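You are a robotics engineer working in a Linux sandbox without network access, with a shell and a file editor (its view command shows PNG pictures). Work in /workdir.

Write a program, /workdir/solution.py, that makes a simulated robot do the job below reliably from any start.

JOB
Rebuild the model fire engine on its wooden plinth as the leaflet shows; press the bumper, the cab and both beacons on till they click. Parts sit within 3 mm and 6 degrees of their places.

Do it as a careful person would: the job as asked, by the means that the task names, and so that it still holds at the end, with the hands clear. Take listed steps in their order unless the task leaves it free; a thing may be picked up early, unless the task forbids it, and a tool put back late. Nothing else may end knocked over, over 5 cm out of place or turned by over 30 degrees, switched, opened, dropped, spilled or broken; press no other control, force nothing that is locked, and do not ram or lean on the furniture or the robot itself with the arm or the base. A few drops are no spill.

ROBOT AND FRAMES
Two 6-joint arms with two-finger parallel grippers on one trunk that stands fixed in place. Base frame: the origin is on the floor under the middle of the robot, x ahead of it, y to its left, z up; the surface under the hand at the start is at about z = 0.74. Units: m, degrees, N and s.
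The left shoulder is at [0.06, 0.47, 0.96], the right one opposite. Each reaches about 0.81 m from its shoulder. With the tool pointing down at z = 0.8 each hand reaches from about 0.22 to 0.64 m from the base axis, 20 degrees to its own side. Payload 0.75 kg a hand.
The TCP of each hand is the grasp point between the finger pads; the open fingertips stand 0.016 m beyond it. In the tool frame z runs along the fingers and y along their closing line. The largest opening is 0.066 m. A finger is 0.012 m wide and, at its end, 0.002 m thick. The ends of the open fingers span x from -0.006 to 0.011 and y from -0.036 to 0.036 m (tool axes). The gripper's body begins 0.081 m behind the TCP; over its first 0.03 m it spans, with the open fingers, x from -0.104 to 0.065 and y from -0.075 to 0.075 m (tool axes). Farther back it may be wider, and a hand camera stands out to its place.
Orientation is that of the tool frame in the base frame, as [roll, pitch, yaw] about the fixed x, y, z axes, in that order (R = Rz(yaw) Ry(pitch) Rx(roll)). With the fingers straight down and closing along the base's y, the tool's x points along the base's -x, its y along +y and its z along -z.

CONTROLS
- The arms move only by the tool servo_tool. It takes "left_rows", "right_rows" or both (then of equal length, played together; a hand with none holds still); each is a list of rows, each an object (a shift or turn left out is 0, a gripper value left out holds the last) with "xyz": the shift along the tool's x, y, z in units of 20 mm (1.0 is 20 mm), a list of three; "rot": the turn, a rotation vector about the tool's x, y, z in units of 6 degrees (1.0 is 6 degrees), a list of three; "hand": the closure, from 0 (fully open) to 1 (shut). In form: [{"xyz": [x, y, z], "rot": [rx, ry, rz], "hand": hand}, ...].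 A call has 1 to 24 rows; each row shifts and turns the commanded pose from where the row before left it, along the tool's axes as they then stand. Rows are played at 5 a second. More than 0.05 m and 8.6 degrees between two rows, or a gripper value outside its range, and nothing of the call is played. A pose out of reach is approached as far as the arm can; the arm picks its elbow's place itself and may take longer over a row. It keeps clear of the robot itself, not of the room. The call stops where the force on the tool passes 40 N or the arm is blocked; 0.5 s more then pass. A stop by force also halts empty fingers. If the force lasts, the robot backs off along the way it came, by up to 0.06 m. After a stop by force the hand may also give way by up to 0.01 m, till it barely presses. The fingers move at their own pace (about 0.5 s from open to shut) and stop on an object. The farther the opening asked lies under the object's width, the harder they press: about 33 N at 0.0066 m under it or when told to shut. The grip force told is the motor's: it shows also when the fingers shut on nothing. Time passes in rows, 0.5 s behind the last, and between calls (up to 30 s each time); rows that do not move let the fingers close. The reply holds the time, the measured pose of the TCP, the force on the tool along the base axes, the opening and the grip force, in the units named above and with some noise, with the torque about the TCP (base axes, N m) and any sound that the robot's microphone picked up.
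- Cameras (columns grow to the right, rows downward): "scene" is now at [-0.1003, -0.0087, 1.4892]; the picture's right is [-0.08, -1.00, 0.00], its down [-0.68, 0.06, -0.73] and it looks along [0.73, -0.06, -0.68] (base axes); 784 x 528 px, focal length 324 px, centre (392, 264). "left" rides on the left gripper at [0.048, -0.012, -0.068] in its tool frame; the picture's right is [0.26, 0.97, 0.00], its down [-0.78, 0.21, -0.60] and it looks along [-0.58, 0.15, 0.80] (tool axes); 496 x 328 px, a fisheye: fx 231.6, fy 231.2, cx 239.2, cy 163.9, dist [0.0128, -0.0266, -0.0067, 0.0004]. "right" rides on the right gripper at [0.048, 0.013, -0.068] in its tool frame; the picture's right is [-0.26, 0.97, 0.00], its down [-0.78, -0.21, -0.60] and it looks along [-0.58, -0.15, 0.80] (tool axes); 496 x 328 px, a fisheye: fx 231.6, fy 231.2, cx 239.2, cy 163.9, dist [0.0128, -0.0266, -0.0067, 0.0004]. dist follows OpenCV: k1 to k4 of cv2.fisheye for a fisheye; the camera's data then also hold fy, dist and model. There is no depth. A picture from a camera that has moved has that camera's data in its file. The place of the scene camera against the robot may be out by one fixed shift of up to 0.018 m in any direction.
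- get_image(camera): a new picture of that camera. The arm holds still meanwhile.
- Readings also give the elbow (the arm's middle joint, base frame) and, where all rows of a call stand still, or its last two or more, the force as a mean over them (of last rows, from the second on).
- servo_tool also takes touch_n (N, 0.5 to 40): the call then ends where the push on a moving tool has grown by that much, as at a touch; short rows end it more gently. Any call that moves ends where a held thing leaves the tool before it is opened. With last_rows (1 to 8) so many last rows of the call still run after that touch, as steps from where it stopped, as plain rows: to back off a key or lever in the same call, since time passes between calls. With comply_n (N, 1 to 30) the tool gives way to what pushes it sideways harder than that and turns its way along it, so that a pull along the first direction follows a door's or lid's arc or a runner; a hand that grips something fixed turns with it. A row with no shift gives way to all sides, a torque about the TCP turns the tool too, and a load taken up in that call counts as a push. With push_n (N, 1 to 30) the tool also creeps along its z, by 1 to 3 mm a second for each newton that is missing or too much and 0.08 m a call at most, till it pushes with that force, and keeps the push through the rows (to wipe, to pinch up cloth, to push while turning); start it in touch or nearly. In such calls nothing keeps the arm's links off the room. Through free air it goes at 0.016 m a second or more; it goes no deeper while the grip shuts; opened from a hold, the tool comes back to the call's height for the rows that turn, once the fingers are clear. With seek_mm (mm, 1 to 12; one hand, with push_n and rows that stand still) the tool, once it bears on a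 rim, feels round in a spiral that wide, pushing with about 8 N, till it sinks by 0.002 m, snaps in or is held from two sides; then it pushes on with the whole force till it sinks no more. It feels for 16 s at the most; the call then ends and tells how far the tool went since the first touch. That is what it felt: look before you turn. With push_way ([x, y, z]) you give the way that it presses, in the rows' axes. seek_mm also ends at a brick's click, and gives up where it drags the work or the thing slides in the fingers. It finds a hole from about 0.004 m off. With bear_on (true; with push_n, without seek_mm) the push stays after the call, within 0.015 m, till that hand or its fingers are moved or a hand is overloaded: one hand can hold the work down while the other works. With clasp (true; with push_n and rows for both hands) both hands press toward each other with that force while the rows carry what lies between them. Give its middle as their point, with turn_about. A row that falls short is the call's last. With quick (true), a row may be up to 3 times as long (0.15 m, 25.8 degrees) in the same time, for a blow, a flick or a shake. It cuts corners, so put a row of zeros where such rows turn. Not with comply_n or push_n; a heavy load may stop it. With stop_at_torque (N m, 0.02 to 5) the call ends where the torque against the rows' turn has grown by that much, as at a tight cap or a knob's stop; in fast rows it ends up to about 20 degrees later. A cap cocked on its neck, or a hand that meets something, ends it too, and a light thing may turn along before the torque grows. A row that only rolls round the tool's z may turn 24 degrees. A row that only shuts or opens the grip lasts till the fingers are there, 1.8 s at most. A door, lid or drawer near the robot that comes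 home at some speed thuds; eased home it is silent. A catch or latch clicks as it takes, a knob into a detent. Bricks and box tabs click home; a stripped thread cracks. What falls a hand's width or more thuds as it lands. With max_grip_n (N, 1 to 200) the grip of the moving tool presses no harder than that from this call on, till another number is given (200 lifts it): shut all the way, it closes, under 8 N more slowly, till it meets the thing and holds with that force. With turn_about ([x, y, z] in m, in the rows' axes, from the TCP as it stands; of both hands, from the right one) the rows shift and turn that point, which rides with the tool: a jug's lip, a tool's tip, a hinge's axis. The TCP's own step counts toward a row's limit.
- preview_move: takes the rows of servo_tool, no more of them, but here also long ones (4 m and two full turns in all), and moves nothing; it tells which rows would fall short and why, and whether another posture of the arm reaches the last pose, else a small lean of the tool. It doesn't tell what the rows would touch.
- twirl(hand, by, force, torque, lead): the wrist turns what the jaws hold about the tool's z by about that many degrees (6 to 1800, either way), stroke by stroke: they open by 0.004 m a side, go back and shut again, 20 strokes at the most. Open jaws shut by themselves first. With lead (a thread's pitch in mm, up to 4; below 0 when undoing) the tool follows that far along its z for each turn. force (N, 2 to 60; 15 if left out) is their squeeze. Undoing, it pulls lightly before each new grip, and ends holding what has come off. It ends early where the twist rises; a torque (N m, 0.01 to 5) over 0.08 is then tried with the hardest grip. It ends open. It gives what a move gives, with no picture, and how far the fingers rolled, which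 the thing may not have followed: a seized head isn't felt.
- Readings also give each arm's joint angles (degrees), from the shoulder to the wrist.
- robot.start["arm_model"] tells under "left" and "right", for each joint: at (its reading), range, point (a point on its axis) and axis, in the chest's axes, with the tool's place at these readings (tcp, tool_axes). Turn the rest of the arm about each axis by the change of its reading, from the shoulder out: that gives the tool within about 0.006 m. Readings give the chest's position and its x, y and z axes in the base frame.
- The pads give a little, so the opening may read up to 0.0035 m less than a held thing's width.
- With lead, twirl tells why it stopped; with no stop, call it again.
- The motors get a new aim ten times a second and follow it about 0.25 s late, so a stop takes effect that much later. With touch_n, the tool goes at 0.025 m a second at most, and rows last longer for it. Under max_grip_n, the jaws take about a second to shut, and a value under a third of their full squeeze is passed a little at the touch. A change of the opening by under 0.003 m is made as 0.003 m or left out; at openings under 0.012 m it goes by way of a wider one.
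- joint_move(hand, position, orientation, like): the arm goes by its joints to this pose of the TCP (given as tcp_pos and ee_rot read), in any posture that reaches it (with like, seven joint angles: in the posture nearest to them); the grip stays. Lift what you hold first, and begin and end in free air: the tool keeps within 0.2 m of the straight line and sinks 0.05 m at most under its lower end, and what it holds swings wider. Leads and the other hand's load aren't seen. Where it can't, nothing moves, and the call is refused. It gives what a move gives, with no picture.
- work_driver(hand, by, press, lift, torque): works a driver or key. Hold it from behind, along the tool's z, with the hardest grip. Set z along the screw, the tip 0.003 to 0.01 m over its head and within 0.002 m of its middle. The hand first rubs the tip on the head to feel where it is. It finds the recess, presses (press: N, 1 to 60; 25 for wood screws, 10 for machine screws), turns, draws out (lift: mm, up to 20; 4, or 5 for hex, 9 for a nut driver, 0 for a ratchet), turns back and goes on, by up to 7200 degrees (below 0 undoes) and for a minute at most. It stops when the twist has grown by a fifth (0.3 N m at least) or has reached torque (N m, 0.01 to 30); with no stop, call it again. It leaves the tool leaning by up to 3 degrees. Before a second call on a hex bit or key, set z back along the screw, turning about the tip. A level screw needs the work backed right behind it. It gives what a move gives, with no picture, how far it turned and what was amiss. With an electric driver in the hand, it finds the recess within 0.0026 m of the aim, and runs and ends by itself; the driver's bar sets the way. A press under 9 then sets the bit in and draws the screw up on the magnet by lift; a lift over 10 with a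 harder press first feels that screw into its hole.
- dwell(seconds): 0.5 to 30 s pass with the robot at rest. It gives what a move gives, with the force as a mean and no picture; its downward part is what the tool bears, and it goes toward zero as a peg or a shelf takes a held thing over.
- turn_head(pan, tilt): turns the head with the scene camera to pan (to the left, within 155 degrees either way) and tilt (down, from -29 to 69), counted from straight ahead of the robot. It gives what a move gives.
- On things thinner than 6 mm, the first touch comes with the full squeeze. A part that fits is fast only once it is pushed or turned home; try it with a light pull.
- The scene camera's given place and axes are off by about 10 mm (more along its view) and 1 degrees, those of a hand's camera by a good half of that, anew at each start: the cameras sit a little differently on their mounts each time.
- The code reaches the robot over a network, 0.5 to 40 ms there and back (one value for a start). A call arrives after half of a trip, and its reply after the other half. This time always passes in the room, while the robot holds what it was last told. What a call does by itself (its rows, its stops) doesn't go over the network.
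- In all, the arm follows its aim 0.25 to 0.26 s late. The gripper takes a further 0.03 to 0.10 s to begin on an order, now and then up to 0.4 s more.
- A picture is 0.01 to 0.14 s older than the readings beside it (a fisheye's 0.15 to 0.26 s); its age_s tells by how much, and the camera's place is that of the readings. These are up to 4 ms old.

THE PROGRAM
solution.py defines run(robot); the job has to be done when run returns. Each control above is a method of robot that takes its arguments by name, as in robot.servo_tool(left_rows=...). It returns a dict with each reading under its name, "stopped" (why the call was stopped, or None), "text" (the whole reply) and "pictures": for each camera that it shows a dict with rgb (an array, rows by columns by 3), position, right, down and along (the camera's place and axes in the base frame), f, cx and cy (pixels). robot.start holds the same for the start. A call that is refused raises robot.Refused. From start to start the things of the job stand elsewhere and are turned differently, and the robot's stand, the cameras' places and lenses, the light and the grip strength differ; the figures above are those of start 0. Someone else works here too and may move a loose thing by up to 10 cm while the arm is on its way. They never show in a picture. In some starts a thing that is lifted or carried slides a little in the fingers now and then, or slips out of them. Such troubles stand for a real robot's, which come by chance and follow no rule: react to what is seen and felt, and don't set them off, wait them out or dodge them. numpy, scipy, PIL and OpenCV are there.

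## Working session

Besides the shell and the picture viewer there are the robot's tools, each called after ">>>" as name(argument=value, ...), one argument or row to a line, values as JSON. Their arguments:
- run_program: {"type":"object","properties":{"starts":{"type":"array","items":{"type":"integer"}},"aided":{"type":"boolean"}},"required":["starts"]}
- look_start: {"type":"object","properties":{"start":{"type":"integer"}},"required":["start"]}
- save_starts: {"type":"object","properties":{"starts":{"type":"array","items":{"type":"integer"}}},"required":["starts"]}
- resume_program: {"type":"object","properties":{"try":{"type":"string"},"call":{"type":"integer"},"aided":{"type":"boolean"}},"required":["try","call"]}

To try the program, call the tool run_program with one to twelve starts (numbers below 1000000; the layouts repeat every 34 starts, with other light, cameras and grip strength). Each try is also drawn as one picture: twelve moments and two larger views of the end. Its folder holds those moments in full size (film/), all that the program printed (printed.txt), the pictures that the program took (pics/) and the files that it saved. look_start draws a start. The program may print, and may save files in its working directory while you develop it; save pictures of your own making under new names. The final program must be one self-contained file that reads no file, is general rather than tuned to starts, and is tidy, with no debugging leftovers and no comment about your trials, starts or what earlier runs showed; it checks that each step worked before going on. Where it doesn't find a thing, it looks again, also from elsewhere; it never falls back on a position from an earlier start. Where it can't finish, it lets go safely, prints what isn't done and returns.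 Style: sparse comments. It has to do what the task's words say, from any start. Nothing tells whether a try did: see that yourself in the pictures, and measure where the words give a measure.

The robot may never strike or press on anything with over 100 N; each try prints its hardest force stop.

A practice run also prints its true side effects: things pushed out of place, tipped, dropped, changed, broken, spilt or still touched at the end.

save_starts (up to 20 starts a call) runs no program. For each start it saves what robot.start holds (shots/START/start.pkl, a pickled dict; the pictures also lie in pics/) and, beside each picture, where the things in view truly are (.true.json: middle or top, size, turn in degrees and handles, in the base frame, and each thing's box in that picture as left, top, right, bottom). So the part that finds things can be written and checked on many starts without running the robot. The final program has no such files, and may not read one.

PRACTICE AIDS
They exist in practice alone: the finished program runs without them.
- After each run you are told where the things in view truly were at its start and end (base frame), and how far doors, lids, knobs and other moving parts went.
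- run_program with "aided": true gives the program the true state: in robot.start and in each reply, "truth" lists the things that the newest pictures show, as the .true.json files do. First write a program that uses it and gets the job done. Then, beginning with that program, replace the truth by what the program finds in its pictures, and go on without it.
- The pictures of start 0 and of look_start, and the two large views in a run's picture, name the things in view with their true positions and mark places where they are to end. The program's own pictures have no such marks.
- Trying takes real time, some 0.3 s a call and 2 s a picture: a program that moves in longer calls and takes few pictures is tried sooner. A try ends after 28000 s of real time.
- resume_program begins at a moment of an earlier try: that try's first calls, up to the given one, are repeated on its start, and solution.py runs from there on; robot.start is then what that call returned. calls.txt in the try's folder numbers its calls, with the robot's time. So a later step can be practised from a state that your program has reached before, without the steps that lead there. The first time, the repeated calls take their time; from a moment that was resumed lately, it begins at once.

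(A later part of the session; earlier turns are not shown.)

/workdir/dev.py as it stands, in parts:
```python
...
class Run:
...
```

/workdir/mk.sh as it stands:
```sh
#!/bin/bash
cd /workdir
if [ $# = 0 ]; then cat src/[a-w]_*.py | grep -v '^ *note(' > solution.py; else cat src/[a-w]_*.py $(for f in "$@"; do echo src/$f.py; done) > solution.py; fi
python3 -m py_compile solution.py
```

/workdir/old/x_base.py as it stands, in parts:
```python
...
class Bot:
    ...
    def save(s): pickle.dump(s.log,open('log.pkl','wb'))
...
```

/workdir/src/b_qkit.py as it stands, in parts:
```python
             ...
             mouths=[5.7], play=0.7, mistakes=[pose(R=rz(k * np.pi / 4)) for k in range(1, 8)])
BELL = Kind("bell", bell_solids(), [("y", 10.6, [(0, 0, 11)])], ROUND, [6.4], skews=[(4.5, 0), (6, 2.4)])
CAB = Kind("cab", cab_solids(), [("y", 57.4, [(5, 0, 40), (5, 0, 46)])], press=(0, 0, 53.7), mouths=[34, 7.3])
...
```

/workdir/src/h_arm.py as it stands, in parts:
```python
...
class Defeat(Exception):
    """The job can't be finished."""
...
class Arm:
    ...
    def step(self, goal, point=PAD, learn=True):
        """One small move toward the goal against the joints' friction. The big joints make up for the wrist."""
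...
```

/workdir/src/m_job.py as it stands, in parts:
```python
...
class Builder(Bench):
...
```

```bash
cd /workdir && sed -i 's/skews=\[(4.5, 0), (6, 2.4)\]/skews=[(2.7, 2.4), (5.5, 1.6)]/' src/b_qkit.py; time ./py plans.py /tmp/p1.pkl bell
```

```text
bell 0 l 2.8 200 1.8 2.6 15 0 11.0 4| 1 l 15.2 430 0.7 2.4 45 0 12.7 8| 2 l 2.4 150 1.8 2.6 15 0 11.0 3| 3 l 1.1 67 3.4 3.9 7 0 11.0 2| 4 l 8.0 408 1.2 3.5 30 0 11.8 7| 5 r 0.0 5 3.1 3.4 0 0 11.0 0| 6 l 2.4 150 1.8 2.6 15 0 11.0 3| 7 l 2.3 160 1.8 2.6 15 0 11.0 3| 8 l 2.6 188 1.8 2.6 15 0 11.0 4| 9 l 11.3 319 0.8 2.5 38 0 12.0 6| 10 l 2.3 196 1.8 2.6 15 0 11.0 5| 11 l 5.3 350 1.8 2.6 15 0 11.0 8| 12 l 1.4 83 3.4 3.9 7 0 11.0 3| 13 l 2.2 132 1.8 2.6 15 0 11.0 4| 14 l 1.9 122 1.8 2.6 15 0 11.0 3| 15 l 1.4 87 3.4 3.9 7 0 11.0 2| 16 l 2.7 182 1.8 2.6 15 0 11.0 4| 17 l 2.3 104 1.8 2.6 15 0 11.0 3| 18 l 2.1 168 1.8 2.6 15 0 11.0 5| 19 l 1.4 91 3.4 3.9 8 0 11.0 3| 20 l 1.9 116 1.8 2.6 15 0 11.0 4| 21 l 2.3 144 1.8 2.6 15 0 11.0 4| 22 l 2.1 110 1.8 2.6 15 0 11.0 4| 23 l 11.2 178 1.2 3.5 30 0 11.8 5| 24 l 2.4 164 1.8 2.6 15 0 11.0 5| 25 lr 8.9 606 1.2 3.5 30 0 11.8 14| 26 l 1.4 83 3.4 3.9 8 0 11.0 3| 27 rl 2.4 252 1.8 2.6 15 0 11.0 10| 28 r 14.5 487 0.7 2.4 45 0 12.7 6| 29 l 2.4 152 1.8 2.6 15 0 11.0 4| 30 l 2.4 146 1.8 2.6 15 0 11.0 4| 31 rl 2.4 220 1.8 2.6 15 0 11.0 7| 32 l 2.5 158 1.8 2.6 15 0 11.0 4| 33 l 2.4 162 1.8 2.6 15 0 11.0 4
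real	1m29.426s
user	2m46.093s
sys	0m0.591s
```

```bash
cd /workdir && sed -i 's/ROUND, \[6.4\], skews=\[(2.7, 2.4), (5.5, 1.6)\]/ROUND, [6.4], skews=[(2.7, 2.4), (4.5, 0), (6, 2)]/' src/b_qkit.py; grep -n "^BELL" src/b_qkit.py; time timeout 570 ./py plans.py /tmp/p2.pkl
```

```text
230:BELL = Kind("bell", bell_solids(), [("y", 10.6, [(0, 0, 11)])], ROUND, [6.4], skews=[(2.7, 2.4), (4.5, 0), (6, 2)])
bumper 1 l 8.5 25 1.3 0.8 30 0 10.5 0| 4 ?rl 3.7 20 1.9 1.8 15 0 10.5 1| 5 ?r 1.1 6 3.0 3.0 0 0 10.5 0| 13 ?l 4.6 6 3.0 3.0 0 0 10.5 0| 25 l 7.6 15 1.6 1.2 23 0 10.5 0| 28 ll 10.0 18 1.3 0.8 30 0 10.5 1
headlight panel 2 ?l 0.9 2 5.0 5.0 15 0 13.0 0| 11 ?l 1.4 2 5.0 5.0 15 0 13.0 0| 30 ?l 0.9 2 5.0 5.0 15 0 13.0 0
siren 7 ?l 2.0 34 3.3 3.3 0 0 11.0 1
bell 1 l 15.2 573 0.7 2.4 45 0 12.7 7| 9 l 11.2 424 0.9 2.5 38 0 12.2 6| 25 lr 8.7 754 1.4 3.5 30 0 12.0 10| 28 r 14.5 642 0.7 2.4 45 0 12.7 5
interior 1 ll 10.6 12 2.5 0.7 30 0 20.0 1| 4 l 5.0 8 3.0 1.0 23 0 20.0 0| 9 l 4.6 8 3.0 1.0 23 0 20.0 0| 25 r 6.7 8 3.0 1.0 23 0 20.0 0
cab 
left beacon 
right beacon 
engine cover 
cradle 
ladder 
locker 0 ?r 1.0 2 3.5 3.5 15 0 7.5 0| 4 ?r 0.9 2 3.5 3.5 15 0 7.5 0
turret 
main boom 
basket boom 
basket 
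real	2m20.909s
user	4m30.957s
sys	0m0.468s
```

```bash
cd /workdir && cat > src/y_stop.py <<'E'

STOP_AFTER='bell'
_finish=Builder.finish
def finish(self,step,*a):
    _finish(self,step,*a)
    if step[0]==STOP_AFTER: raise Defeat('stop')
Builder.finish=finish
E
./mk.sh x_log y_stop
```

```text
(no output)
```

>>> run_program(
  starts=[229,239,266,247,242],
  aided=true,
)

```text
start 229: the program ran to its end; ended at 2134 s after 974 calls; force stops 0; side effects: none; picture: runs/049_start229/film.png
truly, at the start (base frame, m): fire engine chassis middle [0.504, -0.144, 0.784], turned -91.0 degrees; headlight panel middle [0.597, 0.2, 0.757], turned 133.0 degrees; brass bell middle [0.478, 0.171, 0.756], turned -22.0 degrees; siren middle [0.477, 0.075, 0.758], turned 154.0 degrees; cab interior middle [0.311, 0.139, 0.765], turned -46.0 degrees; engine cover middle [0.356, 0.065, 0.761], turned 34.0 degrees; tool locker middle [0.581, -0.483, 0.755], turned -22.0 degrees; yellow ladder middle [0.549, -0.395, 0.755], turned 14.0 degrees; boom cradle middle [0.392, -0.013, 0.767], turned 174.0 degrees; boom turret middle [0.439, -0.545, 0.764], turned -31.0 degrees; main boom middle [0.394, -0.147, 0.758], turned -89.0 degrees; basket boom middle [0.338, -0.143, 0.754], turned -100.0 degrees; rescue basket middle [0.33, -0.319, 0.76], turned 141.0 degrees; front bumper middle [0.596, 0.114, 0.756], turned -140.0 degrees; fire engine cab middle [0.503, 0.265, 0.778], turned 175.0 degrees; amber beacon middle [0.362, 0.285, 0.755], turned -67.0 degrees
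truly, at the end (base frame, m): fire engine chassis middle [0.504, -0.145, 0.784], turned -91.0 degrees; headlight panel middle [0.507, 0.013, 0.8], turned -91.0 degrees; siren middle [0.478, 0.019, 0.8], turned -90.0 degrees; cab interior middle [0.311, 0.139, 0.765], turned -46.0 degrees; engine cover middle [0.356, 0.065, 0.761], turned 34.0 degrees; tool locker middle [0.581, -0.483, 0.755], turned -22.0 degrees; yellow ladder middle [0.549, -0.395, 0.755], turned 14.0 degrees; boom cradle middle [0.392, -0.013, 0.767], turned 174.0 degrees; boom turret middle [0.439, -0.545, 0.764], turned -31.0 degrees; main boom middle [0.394, -0.147, 0.758], turned -89.0 degrees; basket boom middle [0.338, -0.143, 0.754], turned -100.0 degrees; rescue basket middle [0.33, -0.319, 0.76], turned 141.0 degrees; front bumper middle [0.508, 0.019, 0.788], turned -91.0 degrees; fire engine cab middle [0.503, 0.265, 0.778], turned 175.0 degrees; amber beacon middle [0.362, 0.285, 0.755], turned -67.0 degrees; amber beacon middle [0.432, 0.073, 0.755], turned -143.0 degrees
Stopped: the bell is nowhere to be seen. Not done: bell, interior, cab, left beacon, right beacon, engine cover, cradle, ladder, locker, turret, main boom, basket boom, basket.
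built 3 calls 974 pictures 207 troubles [' bell the bell slipped out', ' bell no hand gets at the bell']

start 239: the program ran to its end; ended at 1013 s after 691 calls; force stops 0; side effects: none; picture: runs/049_start239/film.png
truly, at the start (base frame, m): fire engine chassis middle [0.59, -0.062, 0.784], turned -90.0 degrees; headlight panel middle [0.737, 0.249, 0.749], turned -99.0 degrees; siren middle [0.678, 0.178, 0.758], turned 5.0 degrees; cab interior middle [0.632, 0.35, 0.765], turned 143.0 degrees; engine cover middle [0.502, 0.246, 0.761], turned 149.0 degrees; tool locker middle [0.674, -0.366, 0.755], turned 16.0 degrees; yellow ladder middle [0.586, -0.421, 0.755], turned 71.0 degrees; boom cradle middle [0.437, -0.353, 0.767], turned -115.0 degrees; boom turret middle [0.441, -0.266, 0.764], turned 26.0 degrees; main boom middle [0.488, 0.074, 0.758], turned -103.0 degrees; basket boom middle [0.378, -0.16, 0.754], turned 89.0 degrees; rescue basket middle [0.468, -0.488, 0.76], turned -122.0 degrees; front bumper middle [0.654, 0.27, 0.756], turned -51.0 degrees; fire engine cab middle [0.425, 0.351, 0.778], turned 26.0 degrees; amber beacon middle [0.375, 0.233, 0.755], turned -53.0 degrees; amber beacon middle [0.398, 0.184, 0.755], turned -127.0 degrees
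truly, at the end (base frame, m): fire engine chassis middle [0.589, -0.062, 0.784], turned -90.0 degrees; headlight panel middle [0.589, 0.096, 0.8], turned -89.0 degrees; brass bell middle [0.619, 0.102, 0.799], turned 135.0 degrees; siren middle [0.559, 0.101, 0.8], turned -90.0 degrees; cab interior middle [0.632, 0.35, 0.765], turned 143.0 degrees; engine cover middle [0.502, 0.246, 0.761], turned 149.0 degrees; tool locker middle [0.674, -0.366, 0.755], turned 16.0 degrees; yellow ladder middle [0.586, -0.421, 0.755], turned 71.0 degrees; boom cradle middle [0.437, -0.353, 0.767], turned -115.0 degrees; boom turret middle [0.441, -0.266, 0.764], turned 26.0 degrees; main boom middle [0.488, 0.074, 0.758], turned -103.0 degrees; basket boom middle [0.378, -0.16, 0.754], turned 89.0 degrees; rescue basket middle [0.468, -0.488, 0.76], turned -122.0 degrees; front bumper middle [0.589, 0.102, 0.788], turned -90.0 degrees; fire engine cab middle [0.425, 0.351, 0.778], turned 26.0 degrees
Stopped: stop. Not done: interior, cab, left beacon, right beacon, engine cover, cradle, ladder, locker, turret, main boom, basket boom, basket.
built 4 calls 691 pictures 98 troubles [' bumper things have been moved', ' bell the bell slipped out']

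start 266: the program crashed; ended at 19 s after 16 calls; force stops 0; side effects: none; picture: runs/049_start266/film.png
truly, at the start (base frame, m): fire engine chassis middle [0.55, -0.14, 0.784], turned -91.0 degrees; headlight panel middle [0.572, 0.08, 0.757], turned -103.0 degrees; siren middle [0.631, 0.246, 0.758], turned -148.0 degrees; cab interior middle [0.375, 0.122, 0.765], turned -82.0 degrees; engine cover middle [0.355, 0.199, 0.761], turned 72.0 degrees; tool locker middle [0.714, -0.373, 0.747], turned -173.0 degrees; yellow ladder middle [0.605, -0.486, 0.755], turned -88.0 degrees; boom cradle middle [0.356, -0.438, 0.767], turned 102.0 degrees; boom turret middle [0.407, -0.385, 0.764], turned -75.0 degrees; main boom middle [0.426, -0.095, 0.758], turned -78.0 degrees; basket boom middle [0.37, -0.151, 0.754], turned -90.0 degrees; rescue basket middle [0.359, -0.294, 0.76], turned 86.0 degrees; front bumper middle [0.604, 0.149, 0.756], turned 5.0 degrees; fire engine cab middle [0.468, 0.164, 0.778], turned -124.0 degrees; amber beacon middle [0.468, 0.289, 0.755], turned -64.0 degrees; amber beacon middle [0.334, -0.185, 0.755], turned -150.0 degrees
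truly, at the end (base frame, m): fire engine chassis middle [0.55, -0.14, 0.784], turned -91.0 degrees; headlight panel middle [0.572, 0.08, 0.757], turned -103.0 degrees; siren middle [0.631, 0.246, 0.758], turned -148.0 degrees; cab interior middle [0.375, 0.122, 0.765], turned -82.0 degrees; engine cover middle [0.355, 0.199, 0.761], turned 72.0 degrees; tool locker middle [0.714, -0.373, 0.747], turned -173.0 degrees; yellow ladder middle [0.605, -0.486, 0.755], turned -88.0 degrees; boom cradle middle [0.356, -0.438, 0.767], turned 102.0 degrees; boom turret middle [0.407, -0.385, 0.764], turned -75.0 degrees; main boom middle [0.426, -0.095, 0.758], turned -78.0 degrees; basket boom middle [0.37, -0.151, 0.754], turned -90.0 degrees; rescue basket middle [0.359, -0.294, 0.76], turned 86.0 degrees; front bumper middle [0.604, 0.149, 0.756], turned 5.0 degrees; fire engine cab middle [0.468, 0.164, 0.778], turned -124.0 degrees; amber beacon middle [0.334, -0.185, 0.755], turned -150.0 degrees
Stopped: the work board isn't in sight. Not done: bumper, headlight panel, siren, bell, interior, cab, left beacon, right beacon, engine cover, cradle, ladder, locker, turret, main boom, basket boom, basket.
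built -1 calls 16 pictures 4 troubles []
Traceback (most recent call last):
  File "solution.py", line 2905, in run
    dump(dict(W=getattr(b,'W',None),built={n:t.T for n,t in b.built.items()},easel=b.easel.T))
                                                                                   ^^^^^^^
AttributeError: 'Builder' object has no attribute 'easel'

start 247: the program ran to its end; ended at 616 s after 403 calls; force stops 0; side effects: none; picture: runs/049_start247/film.png
truly, at the start (base frame, m): fire engine chassis middle [0.561, -0.047, 0.784], turned -90.0 degrees; headlight panel middle [0.539, 0.178, 0.757], turned -87.0 degrees; cab interior middle [0.365, 0.265, 0.765], turned -55.0 degrees; engine cover middle [0.35, 0.18, 0.761], turned 40.0 degrees; tool locker middle [0.636, -0.394, 0.755], turned 14.0 degrees; yellow ladder middle [0.671, -0.318, 0.752], turned -42.0 degrees; boom cradle middle [0.476, -0.311, 0.767], turned 105.0 degrees; boom turret middle [0.499, -0.476, 0.764], turned -43.0 degrees; main boom middle [0.451, -0.052, 0.758], turned -88.0 degrees; basket boom middle [0.369, -0.111, 0.754], turned -105.0 degrees; rescue basket middle [0.395, -0.449, 0.76], turned 135.0 degrees; front bumper middle [0.611, 0.25, 0.756], turned -169.0 degrees; fire engine cab middle [0.473, 0.386, 0.778], turned -145.0 degrees; amber beacon middle [0.571, 0.367, 0.755], turned -106.0 degrees; green work board middle [0.489, -0.047, 0.744], turned -90.0 degrees
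truly, at the end (base frame, m): fire engine chassis middle [0.561, -0.047, 0.784], turned -90.0 degrees; headlight panel middle [0.561, 0.11, 0.8], turned -90.0 degrees; brass bell middle [0.591, 0.116, 0.799], turned 147.0 degrees; siren middle [0.531, 0.116, 0.8], turned -91.0 degrees; cab interior middle [0.365, 0.265, 0.765], turned -55.0 degrees; engine cover middle [0.35, 0.18, 0.761], turned 40.0 degrees; tool locker middle [0.636, -0.394, 0.755], turned 14.0 degrees; yellow ladder middle [0.671, -0.318, 0.752], turned -42.0 degrees; boom cradle middle [0.476, -0.311, 0.767], turned 105.0 degrees; boom turret middle [0.499, -0.476, 0.764], turned -43.0 degrees; main boom middle [0.451, -0.052, 0.758], turned -88.0 degrees; basket boom middle [0.369, -0.111, 0.754], turned -105.0 degrees; rescue basket middle [0.395, -0.449, 0.76], turned 135.0 degrees; front bumper middle [0.561, 0.117, 0.788], turned -90.0 degrees; fire engine cab middle [0.473, 0.386, 0.778], turned -145.0 degrees
Stopped: stop. Not done: interior, cab, left beacon, right beacon, engine cover, cradle, ladder, locker, turret, main boom, basket boom, basket.
built 4 calls 403 pictures 66 troubles []

start 242: the program ran to its end; ended at 798 s after 561 calls; force stops 0; side effects: none; picture: runs/049_start242/film.png
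truly, at the start (base frame, m): fire engine chassis middle [0.509, -0.1, 0.784], turned -91.0 degrees; headlight panel middle [0.482, 0.272, 0.757], turned 104.0 degrees; brass bell middle [0.572, 0.238, 0.756], turned -98.0 degrees; siren middle [0.624, 0.221, 0.746], turned 74.0 degrees; cab interior middle [0.431, 0.193, 0.765], turned -49.0 degrees; engine cover middle [0.407, 0.067, 0.761], turned 101.0 degrees; tool locker middle [0.728, -0.368, 0.747], turned -86.0 degrees; yellow ladder middle [0.644, -0.331, 0.747], turned 26.0 degrees; boom cradle middle [0.314, -0.303, 0.767], turned 128.0 degrees; boom turret middle [0.336, -0.228, 0.764], turned -178.0 degrees; main boom middle [0.397, -0.387, 0.758], turned -2.0 degrees; basket boom middle [0.325, -0.072, 0.754], turned -90.0 degrees; rescue basket middle [0.488, -0.462, 0.76], turned 91.0 degrees; front bumper middle [0.591, -0.11, 0.756], turned 178.0 degrees; fire engine cab middle [0.372, 0.34, 0.778], turned 138.0 degrees; amber beacon middle [0.378, 0.209, 0.755], turned 122.0 degrees
truly, at the end (base frame, m): fire engine chassis middle [0.509, -0.1, 0.784], turned -91.0 degrees; headlight panel middle [0.511, 0.057, 0.8], turned -90.0 degrees; brass bell middle [0.541, 0.062, 0.799], turned -122.0 degrees; siren middle [0.481, 0.063, 0.8], turned -91.0 degrees; cab interior middle [0.431, 0.193, 0.765], turned -49.0 degrees; engine cover middle [0.407, 0.067, 0.761], turned 101.0 degrees; tool locker middle [0.728, -0.368, 0.747], turned -86.0 degrees; yellow ladder middle [0.644, -0.331, 0.747], turned 26.0 degrees; boom cradle middle [0.314, -0.303, 0.767], turned 128.0 degrees; boom turret middle [0.336, -0.228, 0.764], turned -178.0 degrees; main boom middle [0.397, -0.387, 0.758],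 turned -2.0 degrees; basket boom middle [0.325, -0.072, 0.754], turned -90.0 degrees; rescue basket middle [0.488, -0.462, 0.76], turned 91.0 degrees; front bumper middle [0.511, 0.063, 0.788], turned -91.0 degrees; fire engine cab middle [0.372, 0.34, 0.778], turned 138.0 degrees; amber beacon middle [0.378, 0.209, 0.755], turned 122.0 degrees
Stopped: stop. Not done: interior, cab, left beacon, right beacon, engine cover, cradle, ladder, locker, turret, main boom, basket boom, basket.
built 4 calls 561 pictures 88 troubles [' headlight panel things have been moved', ' siren the siren lies otherwise than thought']
```

```bash
cd /workdir; for s in 229 239 247 242; do echo == $s; awk '/CKPT bell/{p=1} p' runs/049_start$s/notes.txt | grep -v "  try\|find \|looked at\|locate\|look " | cut -c1-200 | head -48; done; ls runs/049_start266/pics; ./py - <<'E'
import glob
from PIL import Image
fs=sorted(f for f in glob.glob('/workdir/runs/049_start266/pics/*scene.png') if '/000' not in f)
o=Image.new('RGB',(784*2,528*2))
for i,f in enumerate(fs): o.paste(Image.open(f),(784*(i%2),528*(i//2)))
o.save('/workdir/v/a.png')
E
```

```text
== 229
[354] CKPT bell
[354] PLAN bell left cost 13.6 width 10.6 opening 32.0 [ 39.22 315.83   8.35] -> [-120.  140.    0.] False [-0.  0. -1.]
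[357]    likeness 1.57 False
[372]    gripped 9.700000000000001 20.4
[374]    follow 7 match 0.25/0.24 share 0.78/0.75
[374]    held 59 0.02 0.04 -0.20 0.00 0.55 -0.00 0.74
[375]    astray 0.642830148358327 [-0.43  0.04 -0.23]
[378]    follow 0 match 0.52/0.52 share 0.74/0.74
[378]    in hand 60 -0.02 0.01 -0.01 0.02 0.01 -0.00 width 9.7 TRUTH [ 0.5 -0.3  0.2] yaw 14 tilt 1/0
[393]    likeness 1.58 False
[393] CKPT bell
[393] PLAN bell right cost 9.5 width 10.6 opening 32.0 [-118.7   139.83    8.35] -> [102.84 163.37  42.02] True [-0.36  0.49 -0.79]
[399]    likeness 1.46 False
[415]    gripped 10.8 23.6
[417]    follow 0 match 0.41/0.41 share 0.66/0.66
[417]    held 64 0.23 0.01 0.16 0.01 -0.07 0.01 0.64
[418]    astray 0.16868785580508514 [0.99 0.01 0.39]
[419]    >> servo_tool stopped in row 2 (right hand): the held thing left the tool; the commanded pose is now the measured one ['heard: thud']
[420] TROUBLE bell the bell slipped out
[421] CKPT bell
[479]    SALVAGE bell [76, 77, 78, 79] (([30.97, 81.9 , 48.5 ]), ([0.37, 0.05, 0.93]), (0.5222586163458421), (0.09003949847838011))
[493]    SALVAGE closer bell [80, 81, 82, 83] (([52.15, 94.7 , 26.56]), ([-0.03,  0.38,  0.93]), (0.8986131716951296), (0.957348061353448))
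[493]    found bell [52. 95. 27.] 0.90 0.96 TRUTH [-371.   149.5 -722.3] yaw -10 tilt 100/22
[493] TROUBLE bell no hand gets at the bell
[494] CKPT bell
[510]    SALVAGE bell [85, 86, 87, 88] None
[562]    SALVAGE bell [98, 99, 100, 101] None
[584]    SALVAGE bell [104, 105, 106, 107] (([ 111.28, -254.93,    9.28]), ([-0.77, -0.48,  0.41]), (0.7707236175525356), (0.006514207382766979))
[599]    SALVAGE closer bell [108, 109, 110, 111] (([ 112.06, -252.83,    8.19]), ([-0.85, -0.45, -0.27]), (0.6285460572755301), (0.019260445718016772))
[621]    SALVAGE bell [114, 115, 116, 117] None
[714]    SALVAGE bell [138, 139, 140, 141] (([30.79, 83.34, 46.51]), ([0.44, 0.05, 0.9 ]), (0.4334210749588646), (0.0460483648252345))
[739]    SALVAGE bell [144, 145, 146, 147] (([ 126.18, -255.95,    5.93]), ([0.91, 0.33, 0.25]), (0.8228246284190293), (0.048368531520457836))
[753]    SALVAGE closer bell [148, 149, 150, 151] (([ 108.31, -253.9 ,    6.87]), ([-0.65,  0.75,  0.16]), (0.5643337360569317), (0.03520100182275021))
[776]    SALVAGE bell [154, 155, 156, 157] None
[874]    SALVAGE bell [178, 179, 180, 181] None
[894]    SALVAGE bell [184, 185, 186, 187] (([ 105.18, -259.2 ,    5.23]), ([-0.58,  0.29, -0.76]), (0.6501059680727478), (0.05282717168407425))
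[910]    SALVAGE closer bell [188, 189, 190, 191] (([ 117.72, -251.3 ,    8.98]), ([ 0.07,  0.88, -0.48]), (0.508372874514245), (0.04156246930735841))
[932]    SALVAGE bell [194, 195, 196, 197] None
[974] cpu 1239 rss 728
== 239
[506] CKPT bell
[506] PLAN bell left cost 13.7 width 10.6 opening 32.0 [ 65.47 269.6    8.35] -> [101.88 163.79  41.84] True [ 0.18 -0.58 -0.79]
[510]    likeness 1.53 False
[523]    gripped 9.5 25.1
[525]    follow 7 match 0.50/0.50 share 0.69/0.58
[525]    held 86 0.42 0.02 0.27 0.02 -0.50 0.01 0.56
[526]    astray 0.480142107520057 [1.03 0.02 1.08]
[529]    >> servo_tool stopped in row 5 (left hand): the held thing left the tool; the commanded pose is now the measured one ['heard: thud']
[530] TROUBLE bell the bell slipped out
[531] CKPT bell
[544]    found bell [ 74. 264.   8.] 1.54 0.61 TRUTH [-0.4 -0.9 -0.1] yaw 16 tilt 0/0
[544] PLAN bell left cost 13.7 width 10.6 opening 32.0 [ 73.99 263.79   8.35] -> [101.88 163.79  41.84] True [ 0.13 -0.59 -0.79]
[547]    likeness 1.49 False
[562]    gripped 11.1 21.2
[564]    follow 7 match 0.61/0.61 share 0.74/0.72
[564]    held 92 0.03 -0.00 -0.08 0.00 -0.23 0.00 0.71
[565]    astray 0.3906136235706857 [-0.4  -0.   -0.18]
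[570]    follow 0 match 0.70/0.70 share 0.78/0.78
[570]    in hand 93 0.02 -0.00 0.01 0.01 0.00 0.01 width 11.1 TRUTH [ 0.2 -0.2  0.5] yaw -59 tilt 1/1
[570]    watch chassis 0.44 0.32 -0.00 -0.01 -0.00 -0.06
[576]    settle False 6 [-1.48 -1.92 19.15] -> [0.11 0.43 2.75] [ 0.11 -0.07 -0.27] trim [ 0.06  0.5  -0.97  0.16  0.54  0.55]
[578]    follow 7 match 0.70/0.71 share 0.82/0.79
[578]    in hand 94 0.12 -0.01 0.06 -0.00 0.35 0.00 width 11.1 TRUTH [-0.5 -0.4  0.6] yaw -58 tilt 0/0
[578]    watch chassis -0.02 0.14 -0.00 -0.00 -0.01 -0.03
[579]    down 8.4 [0.07 0.59 7.82] [-0.01  0.06  0.22] [-19.8, 17.9, 2.7]
[580]    down 8.4 [0.94 0.69 6.04] [ 0.38 -0.13  0.06] [10.5, -10.2, 0.6]
[581]    down 8.4 [-0.39  0.81  9.85] [0.17 0.02 0.03] [23.3, -21.7, -5.6]
[582]    down 8.4 [-0.34 -0.87 10.3 ] [ 0.11 -0.32 -0.2 ] [-14.0, 13.4, 3.2]
[583]    down 8.4 [-0.36  0.59  6.26] [ 0.53  0.25 -0.25] [-8.8, 8.2, 2.0]
[584]    down 8.4 [ 2.63 -1.26 15.25] [-0.28 -0.44  0.25] [16.6, -16.2, -3.2]
[585]    down 8.4 [ 1.2   0.2  10.26] [-0.11 -0.19  0.41] [-1.1, -0.3, -3.1]
[586]    down 8.4 [ 1.31  0.08 10.46] [-0.19 -0.22  0.45] [5.3, -3.6, -2.8]
[587]    down 8.4 [ 0.47 -0.24  6.  ] [ 0.07  0.1  -0.12] [20.6, -19.5, -3.6]
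[588]    down 8.4 [-1.11  0.35  5.98] [ 0.12  0.21 -0.18] [-0.4, 1.2, -6.0]
[589]    down 8.4 [-0.72  0.5   8.03] [0.07 0.08 0.17] [-6.3, 7.1, 4.1]
[590]    down 8.4 [-0.53 -0.37  4.65] [0.14 0.1  0.14] [-19.5, 18.5, 3.1]
[591]    down 6.9 [ 0.73 -0.18  7.61] [ 0.14  0.13 -0.05] [-7.5, 6.7, -3.2]
[592]    down 5.4 [0.77 0.23 6.13] [ 0.08 -0.25  0.31] [25.7, -23.5, -5.2]
[593]    down 6.9 [ 0.3  -0.39  5.94] [ 0.33  0.09 -0.34] [20.6, -19.7, -6.4]
[594]    down 6.9 [ 0.37 -1.57  7.58] [-0.44 -0.19  0.14] [24.0, -23.4, -6.3]
[595]    down 6.9 [ 0.32 -1.76  7.43] [-0.24  0.01 -0.27] [18.9, -18.8, -5.4]
[596]    down 5.4 [ 0.89 -1.37 10.78] [-0.41 -0.28  0.05] [-13.2, 10.8, 2.5]
[597]    down 3.9 [ 1.68 -1.87  5.75] [-0.19 -0.41 -0.24] [14.3, -15.4, 6.7]
[598]    down 2.4 [ 1.31 -1.6   6.05] [-0.34 -0.48 -0.08] [14.2, -14.1, -4.4]
[599]    down 0.9 [ 0.61 -0.83  5.83] [-0.44 -0.42  0.05] [21.7, -21.6, -3.5]
[600]    down -0.6 [ 0.58 -0.84  5.46] [-0.46 -0.86 -0.21] [1.0, -1.1, 7.6]
[605]    follow 0 match 0.69/0.69 share 0.84/0.84
[605]    in hand 95 0.01 0.00 0.00 0.01 -0.00 0.00 width 11.1 TRUTH [-0.2  0.3  0.2] yaw -59 tilt 1/0
== 247
[336] CKPT bell
[336] PLAN bell left cost 11.5 width 10.6 opening 18.6 [164.07 166.69   8.35] -> [103.36 163.43  42.1 ] True [ 0.36 -0.49 -0.79]
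[341]    likeness 1.43 False
[357]    gripped 9.9 20.7
[359]    follow 7 match 0.40/0.40 share 0.77/0.75
[359]    held 63 0.39 0.09 0.19 0.01 -0.05 0.01 0.74
[360]    astray 0.7936010514774153 [1.92 0.09 0.75]
[365]    follow 0 match 0.48/0.48 share 0.79/0.79
[365]    in hand 64 -0.02 0.01 -0.01 0.01 0.03 0.01 width 9.7 TRUTH [-0.4  0.  -0.1] yaw -48 tilt 1/0
[365]    watch chassis -0.08 0.28 0.00 0.00 -0.00 0.03
[371]    settle False 6 [ 0.28  0.36 14.5 ] -> [ 0.21  0.63 -1.09] [-0.01 -0.14  0.02] trim [-0.14 -0.26 -0.    0.23  0.04  0.11]
[373]    follow 7 match 0.47/0.47 share 0.83/0.80
[373]    in hand 65 0.06 -0.00 0.07 0.00 0.59 0.00 width 9.7 TRUTH [-0.5 -0.3 -0.2] yaw -48 tilt 1/1
[373]    watch chassis -0.02 0.13 0.00 0.00 -0.00 -0.01
[374]    down 8.4 [-0.55  0.43  7.56] [ 0.05  0.09 -0.09] [-13.6, 13.9, 0.5]
[375]    down 8.4 [ 0.29 -0.1  10.96] [-0.12 -0.08  0.2 ] [-16.1, 17.1, 2.8]
[376]    down 8.4 [ 0.79 -0.71 10.35] [-0.12 -0.07  0.2 ] [-16.0, 16.3, 2.9]
[377]    down 8.4 [ 0.68 -0.97  9.55] [-0.24 -0.01  0.14] [-5.4, 6.7, 3.8]
[378]    down 8.4 [ 0.14 -1.08  8.34] [-0.34  0.05  0.28] [3.4, -4.1, 3.3]
[379]    down 8.4 [-0.36 -0.39  7.62] [-0.28  0.29  0.2 ] [1.4, -1.8, -5.1]
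[380]    down 8.4 [ 0.48 -2.18  8.85] [-0.17  0.02 -0.  ] [-13.1, 12.2, 3.6]
[381]    down 8.4 [ 0.68 -0.54  8.51] [0.19 0.17 0.1 ] [11.5, -13.0, -4.6]
[382]    down 6.9 [ 0.46 -0.06  6.71] [0.08 0.23 0.15] [18.4, -19.4, -5.5]
[383]    down 5.4 [ 0.6  -0.14  6.  ] [-0.04 -0.28 -0.06] [15.0, -15.0, -4.7]
[384]    down 6.9 [-1.08 -0.13  5.94] [ 0.13  0.13 -0.03] [-5.2, 6.3, -2.8]
[385]    down 6.9 [-0.14  0.19  6.12] [-0.03  0.28 -0.  ] [-14.8, 13.9, 1.5]
[386]    down 5.4 [ 0.43 -0.3   5.88] [-0.12 -0.09 -0.07] [12.0, -11.5, -6.6]
[387]    down 3.9 [-0.43  0.12  5.36] [-0.09  0.03 -0.  ] [-4.8, 5.6, 3.0]
[388]    down 2.4 [-0.54 -0.57  0.9 ] [-0.44 -0.13 -0.17] [-1.3, 1.1, 2.0]
[389]    down -0.6 [-0.6  -0.48  0.83] [ 0.2   0.16 -0.06] [-9.5, 8.8, 3.1]
[390]    down -2.1 [-0.47 -0.61  0.64] [ 0.13  0.12 -0.11] [-8.7, 7.5, 5.6]
[401]    SITS bell 66 -0.20 -0.07 0.64 0.06 -0.18 -0.01 lead 0.89 there 0.77
[401]    RESULT bell 66 True TRUTH [-1.1 -0.7  0.7] yaw -48 tilt 0/0
[403] cpu 86 rss 509
== 242
[493] CKPT bell
[493] PLAN bell left cost 8.1 width 10.6 opening 32.0 [135.82 298.73   8.35] -> [106.91 122.07  41.96] True [ 0.36  0.35 -0.87]
[497]    likeness 1.46 False
[506]    settle True 7 [ 3.28 -1.93  8.54] -> [ 0.21 -0.62 -0.65] [-0.02  0.01 -0.02] trim [-0.08 -0.06  0.35  0.1  -0.17 -0.1 ]
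[516]    gripped 9.6 22.5
[518]    follow 7 match 0.52/0.52 share 0.69/0.61
[518]    held 85 0.07 0.04 -0.15 0.00 1.30 0.00 0.61
[519]    astray 1.530494595648149 [0.26 0.04 0.22]
[522]    follow 7 match 0.57/0.57 share 0.78/0.77
[522]    in hand 86 0.17 0.01 -0.01 0.01 0.51 0.00 width 9.6 TRUTH [-0.6 -0.5 -0.4] yaw -137 tilt 1/0
[522]    watch chassis 0.07 0.18 0.00 0.00 -0.00 -0.00
[528]    settle False 6 [-0.99 -0.33 16.9 ] -> [ 0.5   0.43 -2.05] [ 0.07 -0.01 -0.27] trim [ 0.04 -0.27  0.59  0.09 -0.26  0.  ]
[530]    follow 7 match 0.64/0.64 share 0.74/0.74
[530]    in hand 87 0.00 -0.00 -0.12 0.00 0.04 0.00 width 9.6 TRUTH [-0.3 -0.4  0.5] yaw -136 tilt 0/0
[530]    watch chassis 0.01 0.09 0.00 0.01 -0.00 0.00
[531]    down 8.4 [ 2.06 -1.38 11.53] [-0.23 -0.15 -0.55] [-7.7, 10.0, 3.8]
[532]    down 8.4 [-0.89 -0.2   4.32] [ 0.18  0.31 -0.34] [-6.3, 8.6, 0.8]
[533]    down 8.4 [ 0.37 -1.29  9.51] [-0.11  0.11  0.14] [-3.0, 3.1, -4.3]
[534]    down 8.4 [ 1.13 -2.1  14.1 ] [-0.29  0.06 -0.07] [-4.7, 5.7, -3.7]
[535]    down 8.4 [ 1.4  -2.31 12.01] [-0.41 -0.1   0.04] [17.6, -21.1, -3.6]
[536]    down 8.4 [ 1.1  -1.67  9.52] [-0.33 -0.08 -0.09] [19.8, -24.2, -5.2]
[537]    down 8.4 [-0.05 -0.87  9.53] [-0.36  0.01 -0.08] [13.1, -16.9, -4.2]
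[538]    down 8.4 [ 1.72 -2.64 11.71] [-0.56 -0.16  0.25] [-10.8, 12.0, 3.2]
[539]    down 8.4 [ 1.17 -1.89  8.52] [-0.71 -0.02  0.12] [19.3, -23.0, -6.4]
[540]    down 8.4 [ 2.4  -1.12 11.21] [-0.29 -0.16  0.19] [-7.8, 10.2, 2.3]
[541]    down 8.4 [ 2.41 -1.53 10.11] [-0.22 -0.14 -0.16] [18.4, -21.1, -5.4]
[542]    down 8.4 [ 1.48 -2.42 13.13] [-0.73 -0.23 -0.04] [18.7, -23.1, -4.5]
[543]    down 8.4 [ 0.53 -1.43  9.42] [-0.48  0.08 -0.04] [4.9, -7.0, 1.7]
[544]    down 8.4 [ 1.05 -0.46  7.84] [-0.09 -0.22 -0.28] [14.4, -17.4, -2.9]
[545]    down 8.4 [ 1.33 -0.99  8.45] [-0.22 -0.37 -0.27] [-10.4, 11.9, -0.2]
[546]    down 6.9 [ 2.61 -2.35 11.54] [-0.63 -0.52 -0.13] [-14.7, 18.8, 1.6]
[547]    down 5.4 [-0.61 -0.14  3.13] [-0.18  0.07  0.14] [8.0, -9.2, 2.6]
[548]    down 1.6 [-0.64 -0.09  2.83] [-0.3   0.13  0.09] [-10.7, 10.9, 3.2]
[549]    down 0.1 [-0.25 -0.46  0.32] [-0.21  0.16  0.14] [-18.0, 21.1, 5.0]
[560]    SITS bell 88 0.01 -0.00 0.89 0.04 -0.03 0.00 lead 1.03 there 0.76
[560]    RESULT bell 88 True TRUTH [-0.6 -0.9  0.9] yaw -136 tilt 0/0
[561] cpu 117 rss 508
000_left.json
000_left.png
000_right.json
000_right.png
000_scene.json
000_scene.png
008_scene.json
008_scene.png
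011_scene.json
011_scene.png
014_scene.json
014_scene.png
017_scene.json
017_scene.png
```

```bash
cd /workdir && grep -H -B3 "slipped out" runs/0[34]*/notes.txt | grep "left the tool\|slipped out" | sed 's/runs.//; s/.notes.txt//; s/: the held thing left the tool; the commanded pose is now the measured one//' | cut -c1-130; ls -d runs/0[34]* | wc -l
```

```text
035_start137-[517]    >> servo_tool stopped in row 1 (left hand) ['heard: thud']
035_start137:[518] TROUBLE bell the bell slipped out
037_start145-[353]    >> servo_tool stopped in row 11 (left hand) []
037_start145:[354] TROUBLE bell the bell slipped out
038_start147:[282] TROUBLE headlight panel the headlight panel slipped out
038_start148:[302] TROUBLE siren the siren slipped out
038_start149:[225] TROUBLE bumper the bumper slipped out
038_start150:[374] TROUBLE siren the siren slipped out
038_start150:[545] TROUBLE bell the bell slipped out
038_start150:[1027] TROUBLE right beacon the right beacon slipped out
041_start163:[255] TROUBLE headlight panel the headlight panel slipped out
041_start163:[589] TROUBLE bell the bell slipped out
041_start163:[1236] TROUBLE engine cover the engine cover slipped out
041_start164:[2198] TROUBLE locker the locker slipped out
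041_start164:[2357] TROUBLE turret the turret slipped out
041_start164:[2529] TROUBLE main boom the main boom slipped out
041_start164:[3668] TROUBLE main boom the main boom slipped out
041_start165:[368] TROUBLE siren the siren slipped out
041_start165:[644] TROUBLE interior the interior slipped out
041_start165:[917] TROUBLE left beacon the left beacon slipped out
041_start166:[284] TROUBLE headlight panel the headlight panel slipped out
041_start166:[493] TROUBLE siren the siren slipped out
041_start166:[766] TROUBLE cab the cab slipped out
041_start168:[350] TROUBLE siren the siren slipped out
041_start168:[1098] TROUBLE locker the locker slipped out
042_start201-[169]    >> servo_tool stopped in row 7 (left hand) []
042_start201:[170] TROUBLE bumper the bumper slipped out
042_start205-[781]    >> servo_tool stopped in row 6 (left hand) []
042_start205:[782] TROUBLE cab the cab slipped out
043_start208-[544]    >> servo_tool stopped in row 1 (left hand) ['heard: thud']
043_start208:[545] TROUBLE bell the bell slipped out
043_start209-[567]    >> servo_tool stopped in row 15 (left hand) []
043_start209:[568] TROUBLE bell the bell slipped out
043_start209-[2088]    >> servo_tool stopped in row 7 (right hand) ['heard: thud']
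043_start209:[2089] TROUBLE right beacon the beacon slipped out
043_start209-[2891]    >> servo_tool stopped in row 6 (left hand) []
043_start209:[2892] TROUBLE main boom the main boom slipped out
044_start213-[492]    >> servo_tool stopped in row 4 (left hand) []
044_start213:[494] TROUBLE cab the cab slipped out
046_start225-[511]    >> servo_tool stopped in row 4 (left hand) []
046_start225:[512] TROUBLE cab the cab slipped out
049_start229-[419]    >> servo_tool stopped in row 2 (right hand) ['heard: thud']
049_start229:[420] TROUBLE bell the bell slipped out
049_start239-[529]    >> servo_tool stopped in row 5 (left hand) ['heard: thud']
049_start239:[530] TROUBLE bell the bell slipped out
94
```

View /workdir/v/a.png

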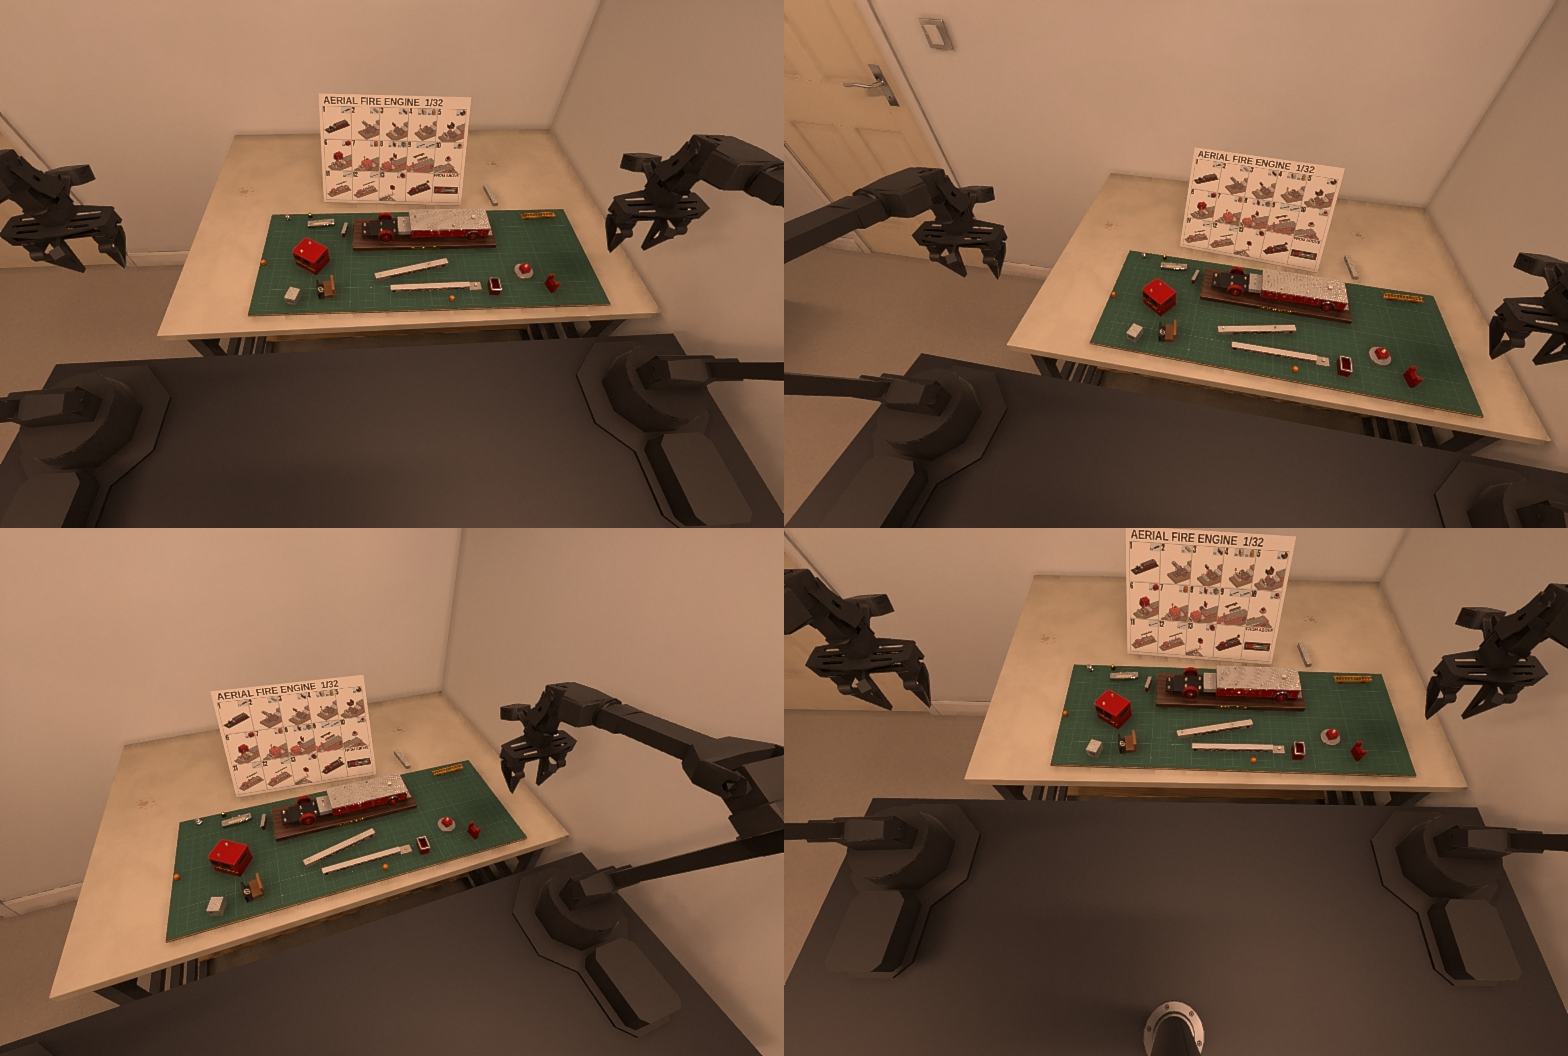

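```bash
cd /workdir && for r in 035_start137 037_start145 043_start208 043_start209; do echo == $r; grep -B7 "bell slipped out" runs/$r/notes.txt | cut -c1-170; done; cat > /tmp/g3.py <<'E'
from dev import *
for r,n in (('049_start229',419),('049_start239',529)):
    R=Run(r); h='right' if '229' in r else 'left'
    for i in range(n-6,n+1):
        name,kw,d=R.log[i]; print(i+1,name,len(kw.get(h+'_rows',[])),d.get('time'),d.get(h+'_tcp_pos'),d.get(h+'_gripper_width'),d.get(h+'_grasp_force'),d.get('heard'))
E
./py /tmp/g3.py
```

```text
== 035_start137
[510]    astray -0.64 -0.06 0.46 -0.05 0.07 0.45 [-0.65 -0.02  0.45]
[516]    look left 85 True 0.54 -0.70 4.87 -0.29 -0.24 -0.06
[516]    follow 2 match 0.50/0.50 share 0.35/0.30
[516]    in hand 85 0.51 0.00 0.38 0.00 -0.00 0.00 width 11.8 TRUTH [-1.4 -0.4  2.3] yaw -84 tilt 7/0
[516]    watch chassis 0.08 0.05 0.00 0.00 -0.00 -0.03 0.54
[516]    watch carrier 0.00 0.00 0.00 0.00 0.00 0.00 0.00
[517]    >> servo_tool stopped in row 1 (left hand): the held thing left the tool; the commanded pose is now the measured one ['heard: thud']
[518] TROUBLE bell the bell slipped out
== 037_start145
[334]    locate 57 -0.26 0.32 0.00 -0.00 -0.00 -0.04 share 0.74 TRUTH [-0.7 -0.  -0.1] yaw -51 tilt 0/0
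[334]    likeness 1.49
[340]    locate 58 0.02 0.12 0.00 0.00 0.00 -0.04 share 0.73 TRUTH [-0.8 -0.1 -0.1] yaw -51 tilt 0/0
[348]    gripped 11.2 20.4
[350]    held 59 1.79 0.08 1.39 0.00 0.03 0.01 0.72
[351]    astray 1.89 0.08 1.25 -0.21 -0.19 0.27 [1.92 0.08 1.27]
[353]    >> servo_tool stopped in row 11 (left hand): the held thing left the tool; the commanded pose is now the measured one []
[354] TROUBLE bell the bell slipped out
== 043_start208
[539]    held 88 0.39 -0.24 0.23 -0.03 -0.06 -0.02 0.34
[540]    astray 0.68 -0.25 -0.27 0.12 -0.21 -0.19 [ 0.72 -0.25 -0.25]
[543]    follow 7 match 0.44/0.44 share 0.65/0.43
[543]    in hand 89 0.65 0.03 0.06 0.04 -0.06 0.02 width 10.6 TRUTH [-0.4 -0.5 -0.2] yaw 31 tilt 1/0
[543]    watch chassis 0.29 0.17 0.00 -0.00 -0.00 -0.11 0.52
[543]    watch carrier -0.00 -0.03 0.00 0.00 -0.00 -0.01 0.43
[544]    >> servo_tool stopped in row 1 (left hand): the held thing left the tool; the commanded pose is now the measured one ['heard: thud']
[545] TROUBLE bell the bell slipped out
== 043_start209
[547]    locate 86 -0.01 -0.13 0.00 -0.00 0.00 0.01 share 0.76 TRUTH [-1.  -0.2 -0.1] yaw 136 tilt 0/0
[547]    likeness 1.64 False
[554]    locate 87 -0.02 -0.04 0.00 -0.00 0.00 0.01 share 0.77 TRUTH [-1.  -0.3 -0.1] yaw 136 tilt 0/0
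[563]    gripped 12.0 22.3
[565]    held 88 0.02 0.05 -0.00 -0.00 0.00 0.00 0.71
[566]    astray -2.08 0.11 -2.02 -0.37 -0.02 -0.19 [-2.07  0.05 -2.02]
[567]    >> servo_tool stopped in row 15 (left hand): the held thing left the tool; the commanded pose is now the measured one []
[568] TROUBLE bell the bell slipped out
414 servo_tool 1 553.5 [0.31, -0.0091, 0.7562] 0.0317 0.1 None
415 servo_tool 2 555.0 [0.31, -0.0089, 0.7565] 0.0108 23.6 None
416 dwell 0 556.1 [0.31, -0.0088, 0.7566] 0.0106 23.6 None
417 get_image 0 None None None None None
418 servo_tool 4 558.0 [0.3103, -0.0088, 0.7807] 0.0106 23.4 None
419 servo_tool 24 559.8 [0.3104, -0.0091, 0.8196] 0.0 18.4 thud
420 servo_tool 1 560.6 [0.3105, -0.009, 0.8196] 0.0 18.0 None
524 dwell 0 817.3 [0.5864, 0.2255, 0.7707] 0.0095 25.2 None
525 get_image 0 None None None None None
526 servo_tool 4 819.1 [0.5877, 0.2254, 0.7956] 0.0095 25.1 None
527 servo_tool 24 824.7 [0.5919, 0.1716, 0.8586] 0.0095 24.3 None
528 servo_tool 24 830.1 [0.6018, 0.1179, 0.8549] 0.0094 24.4 None
529 servo_tool 10 832.1 [0.6031, 0.103, 0.8511] 0.0 26.0 thud
530 servo_tool 1 832.8 [0.6031, 0.103, 0.8512] 0.0 25.9 None
```

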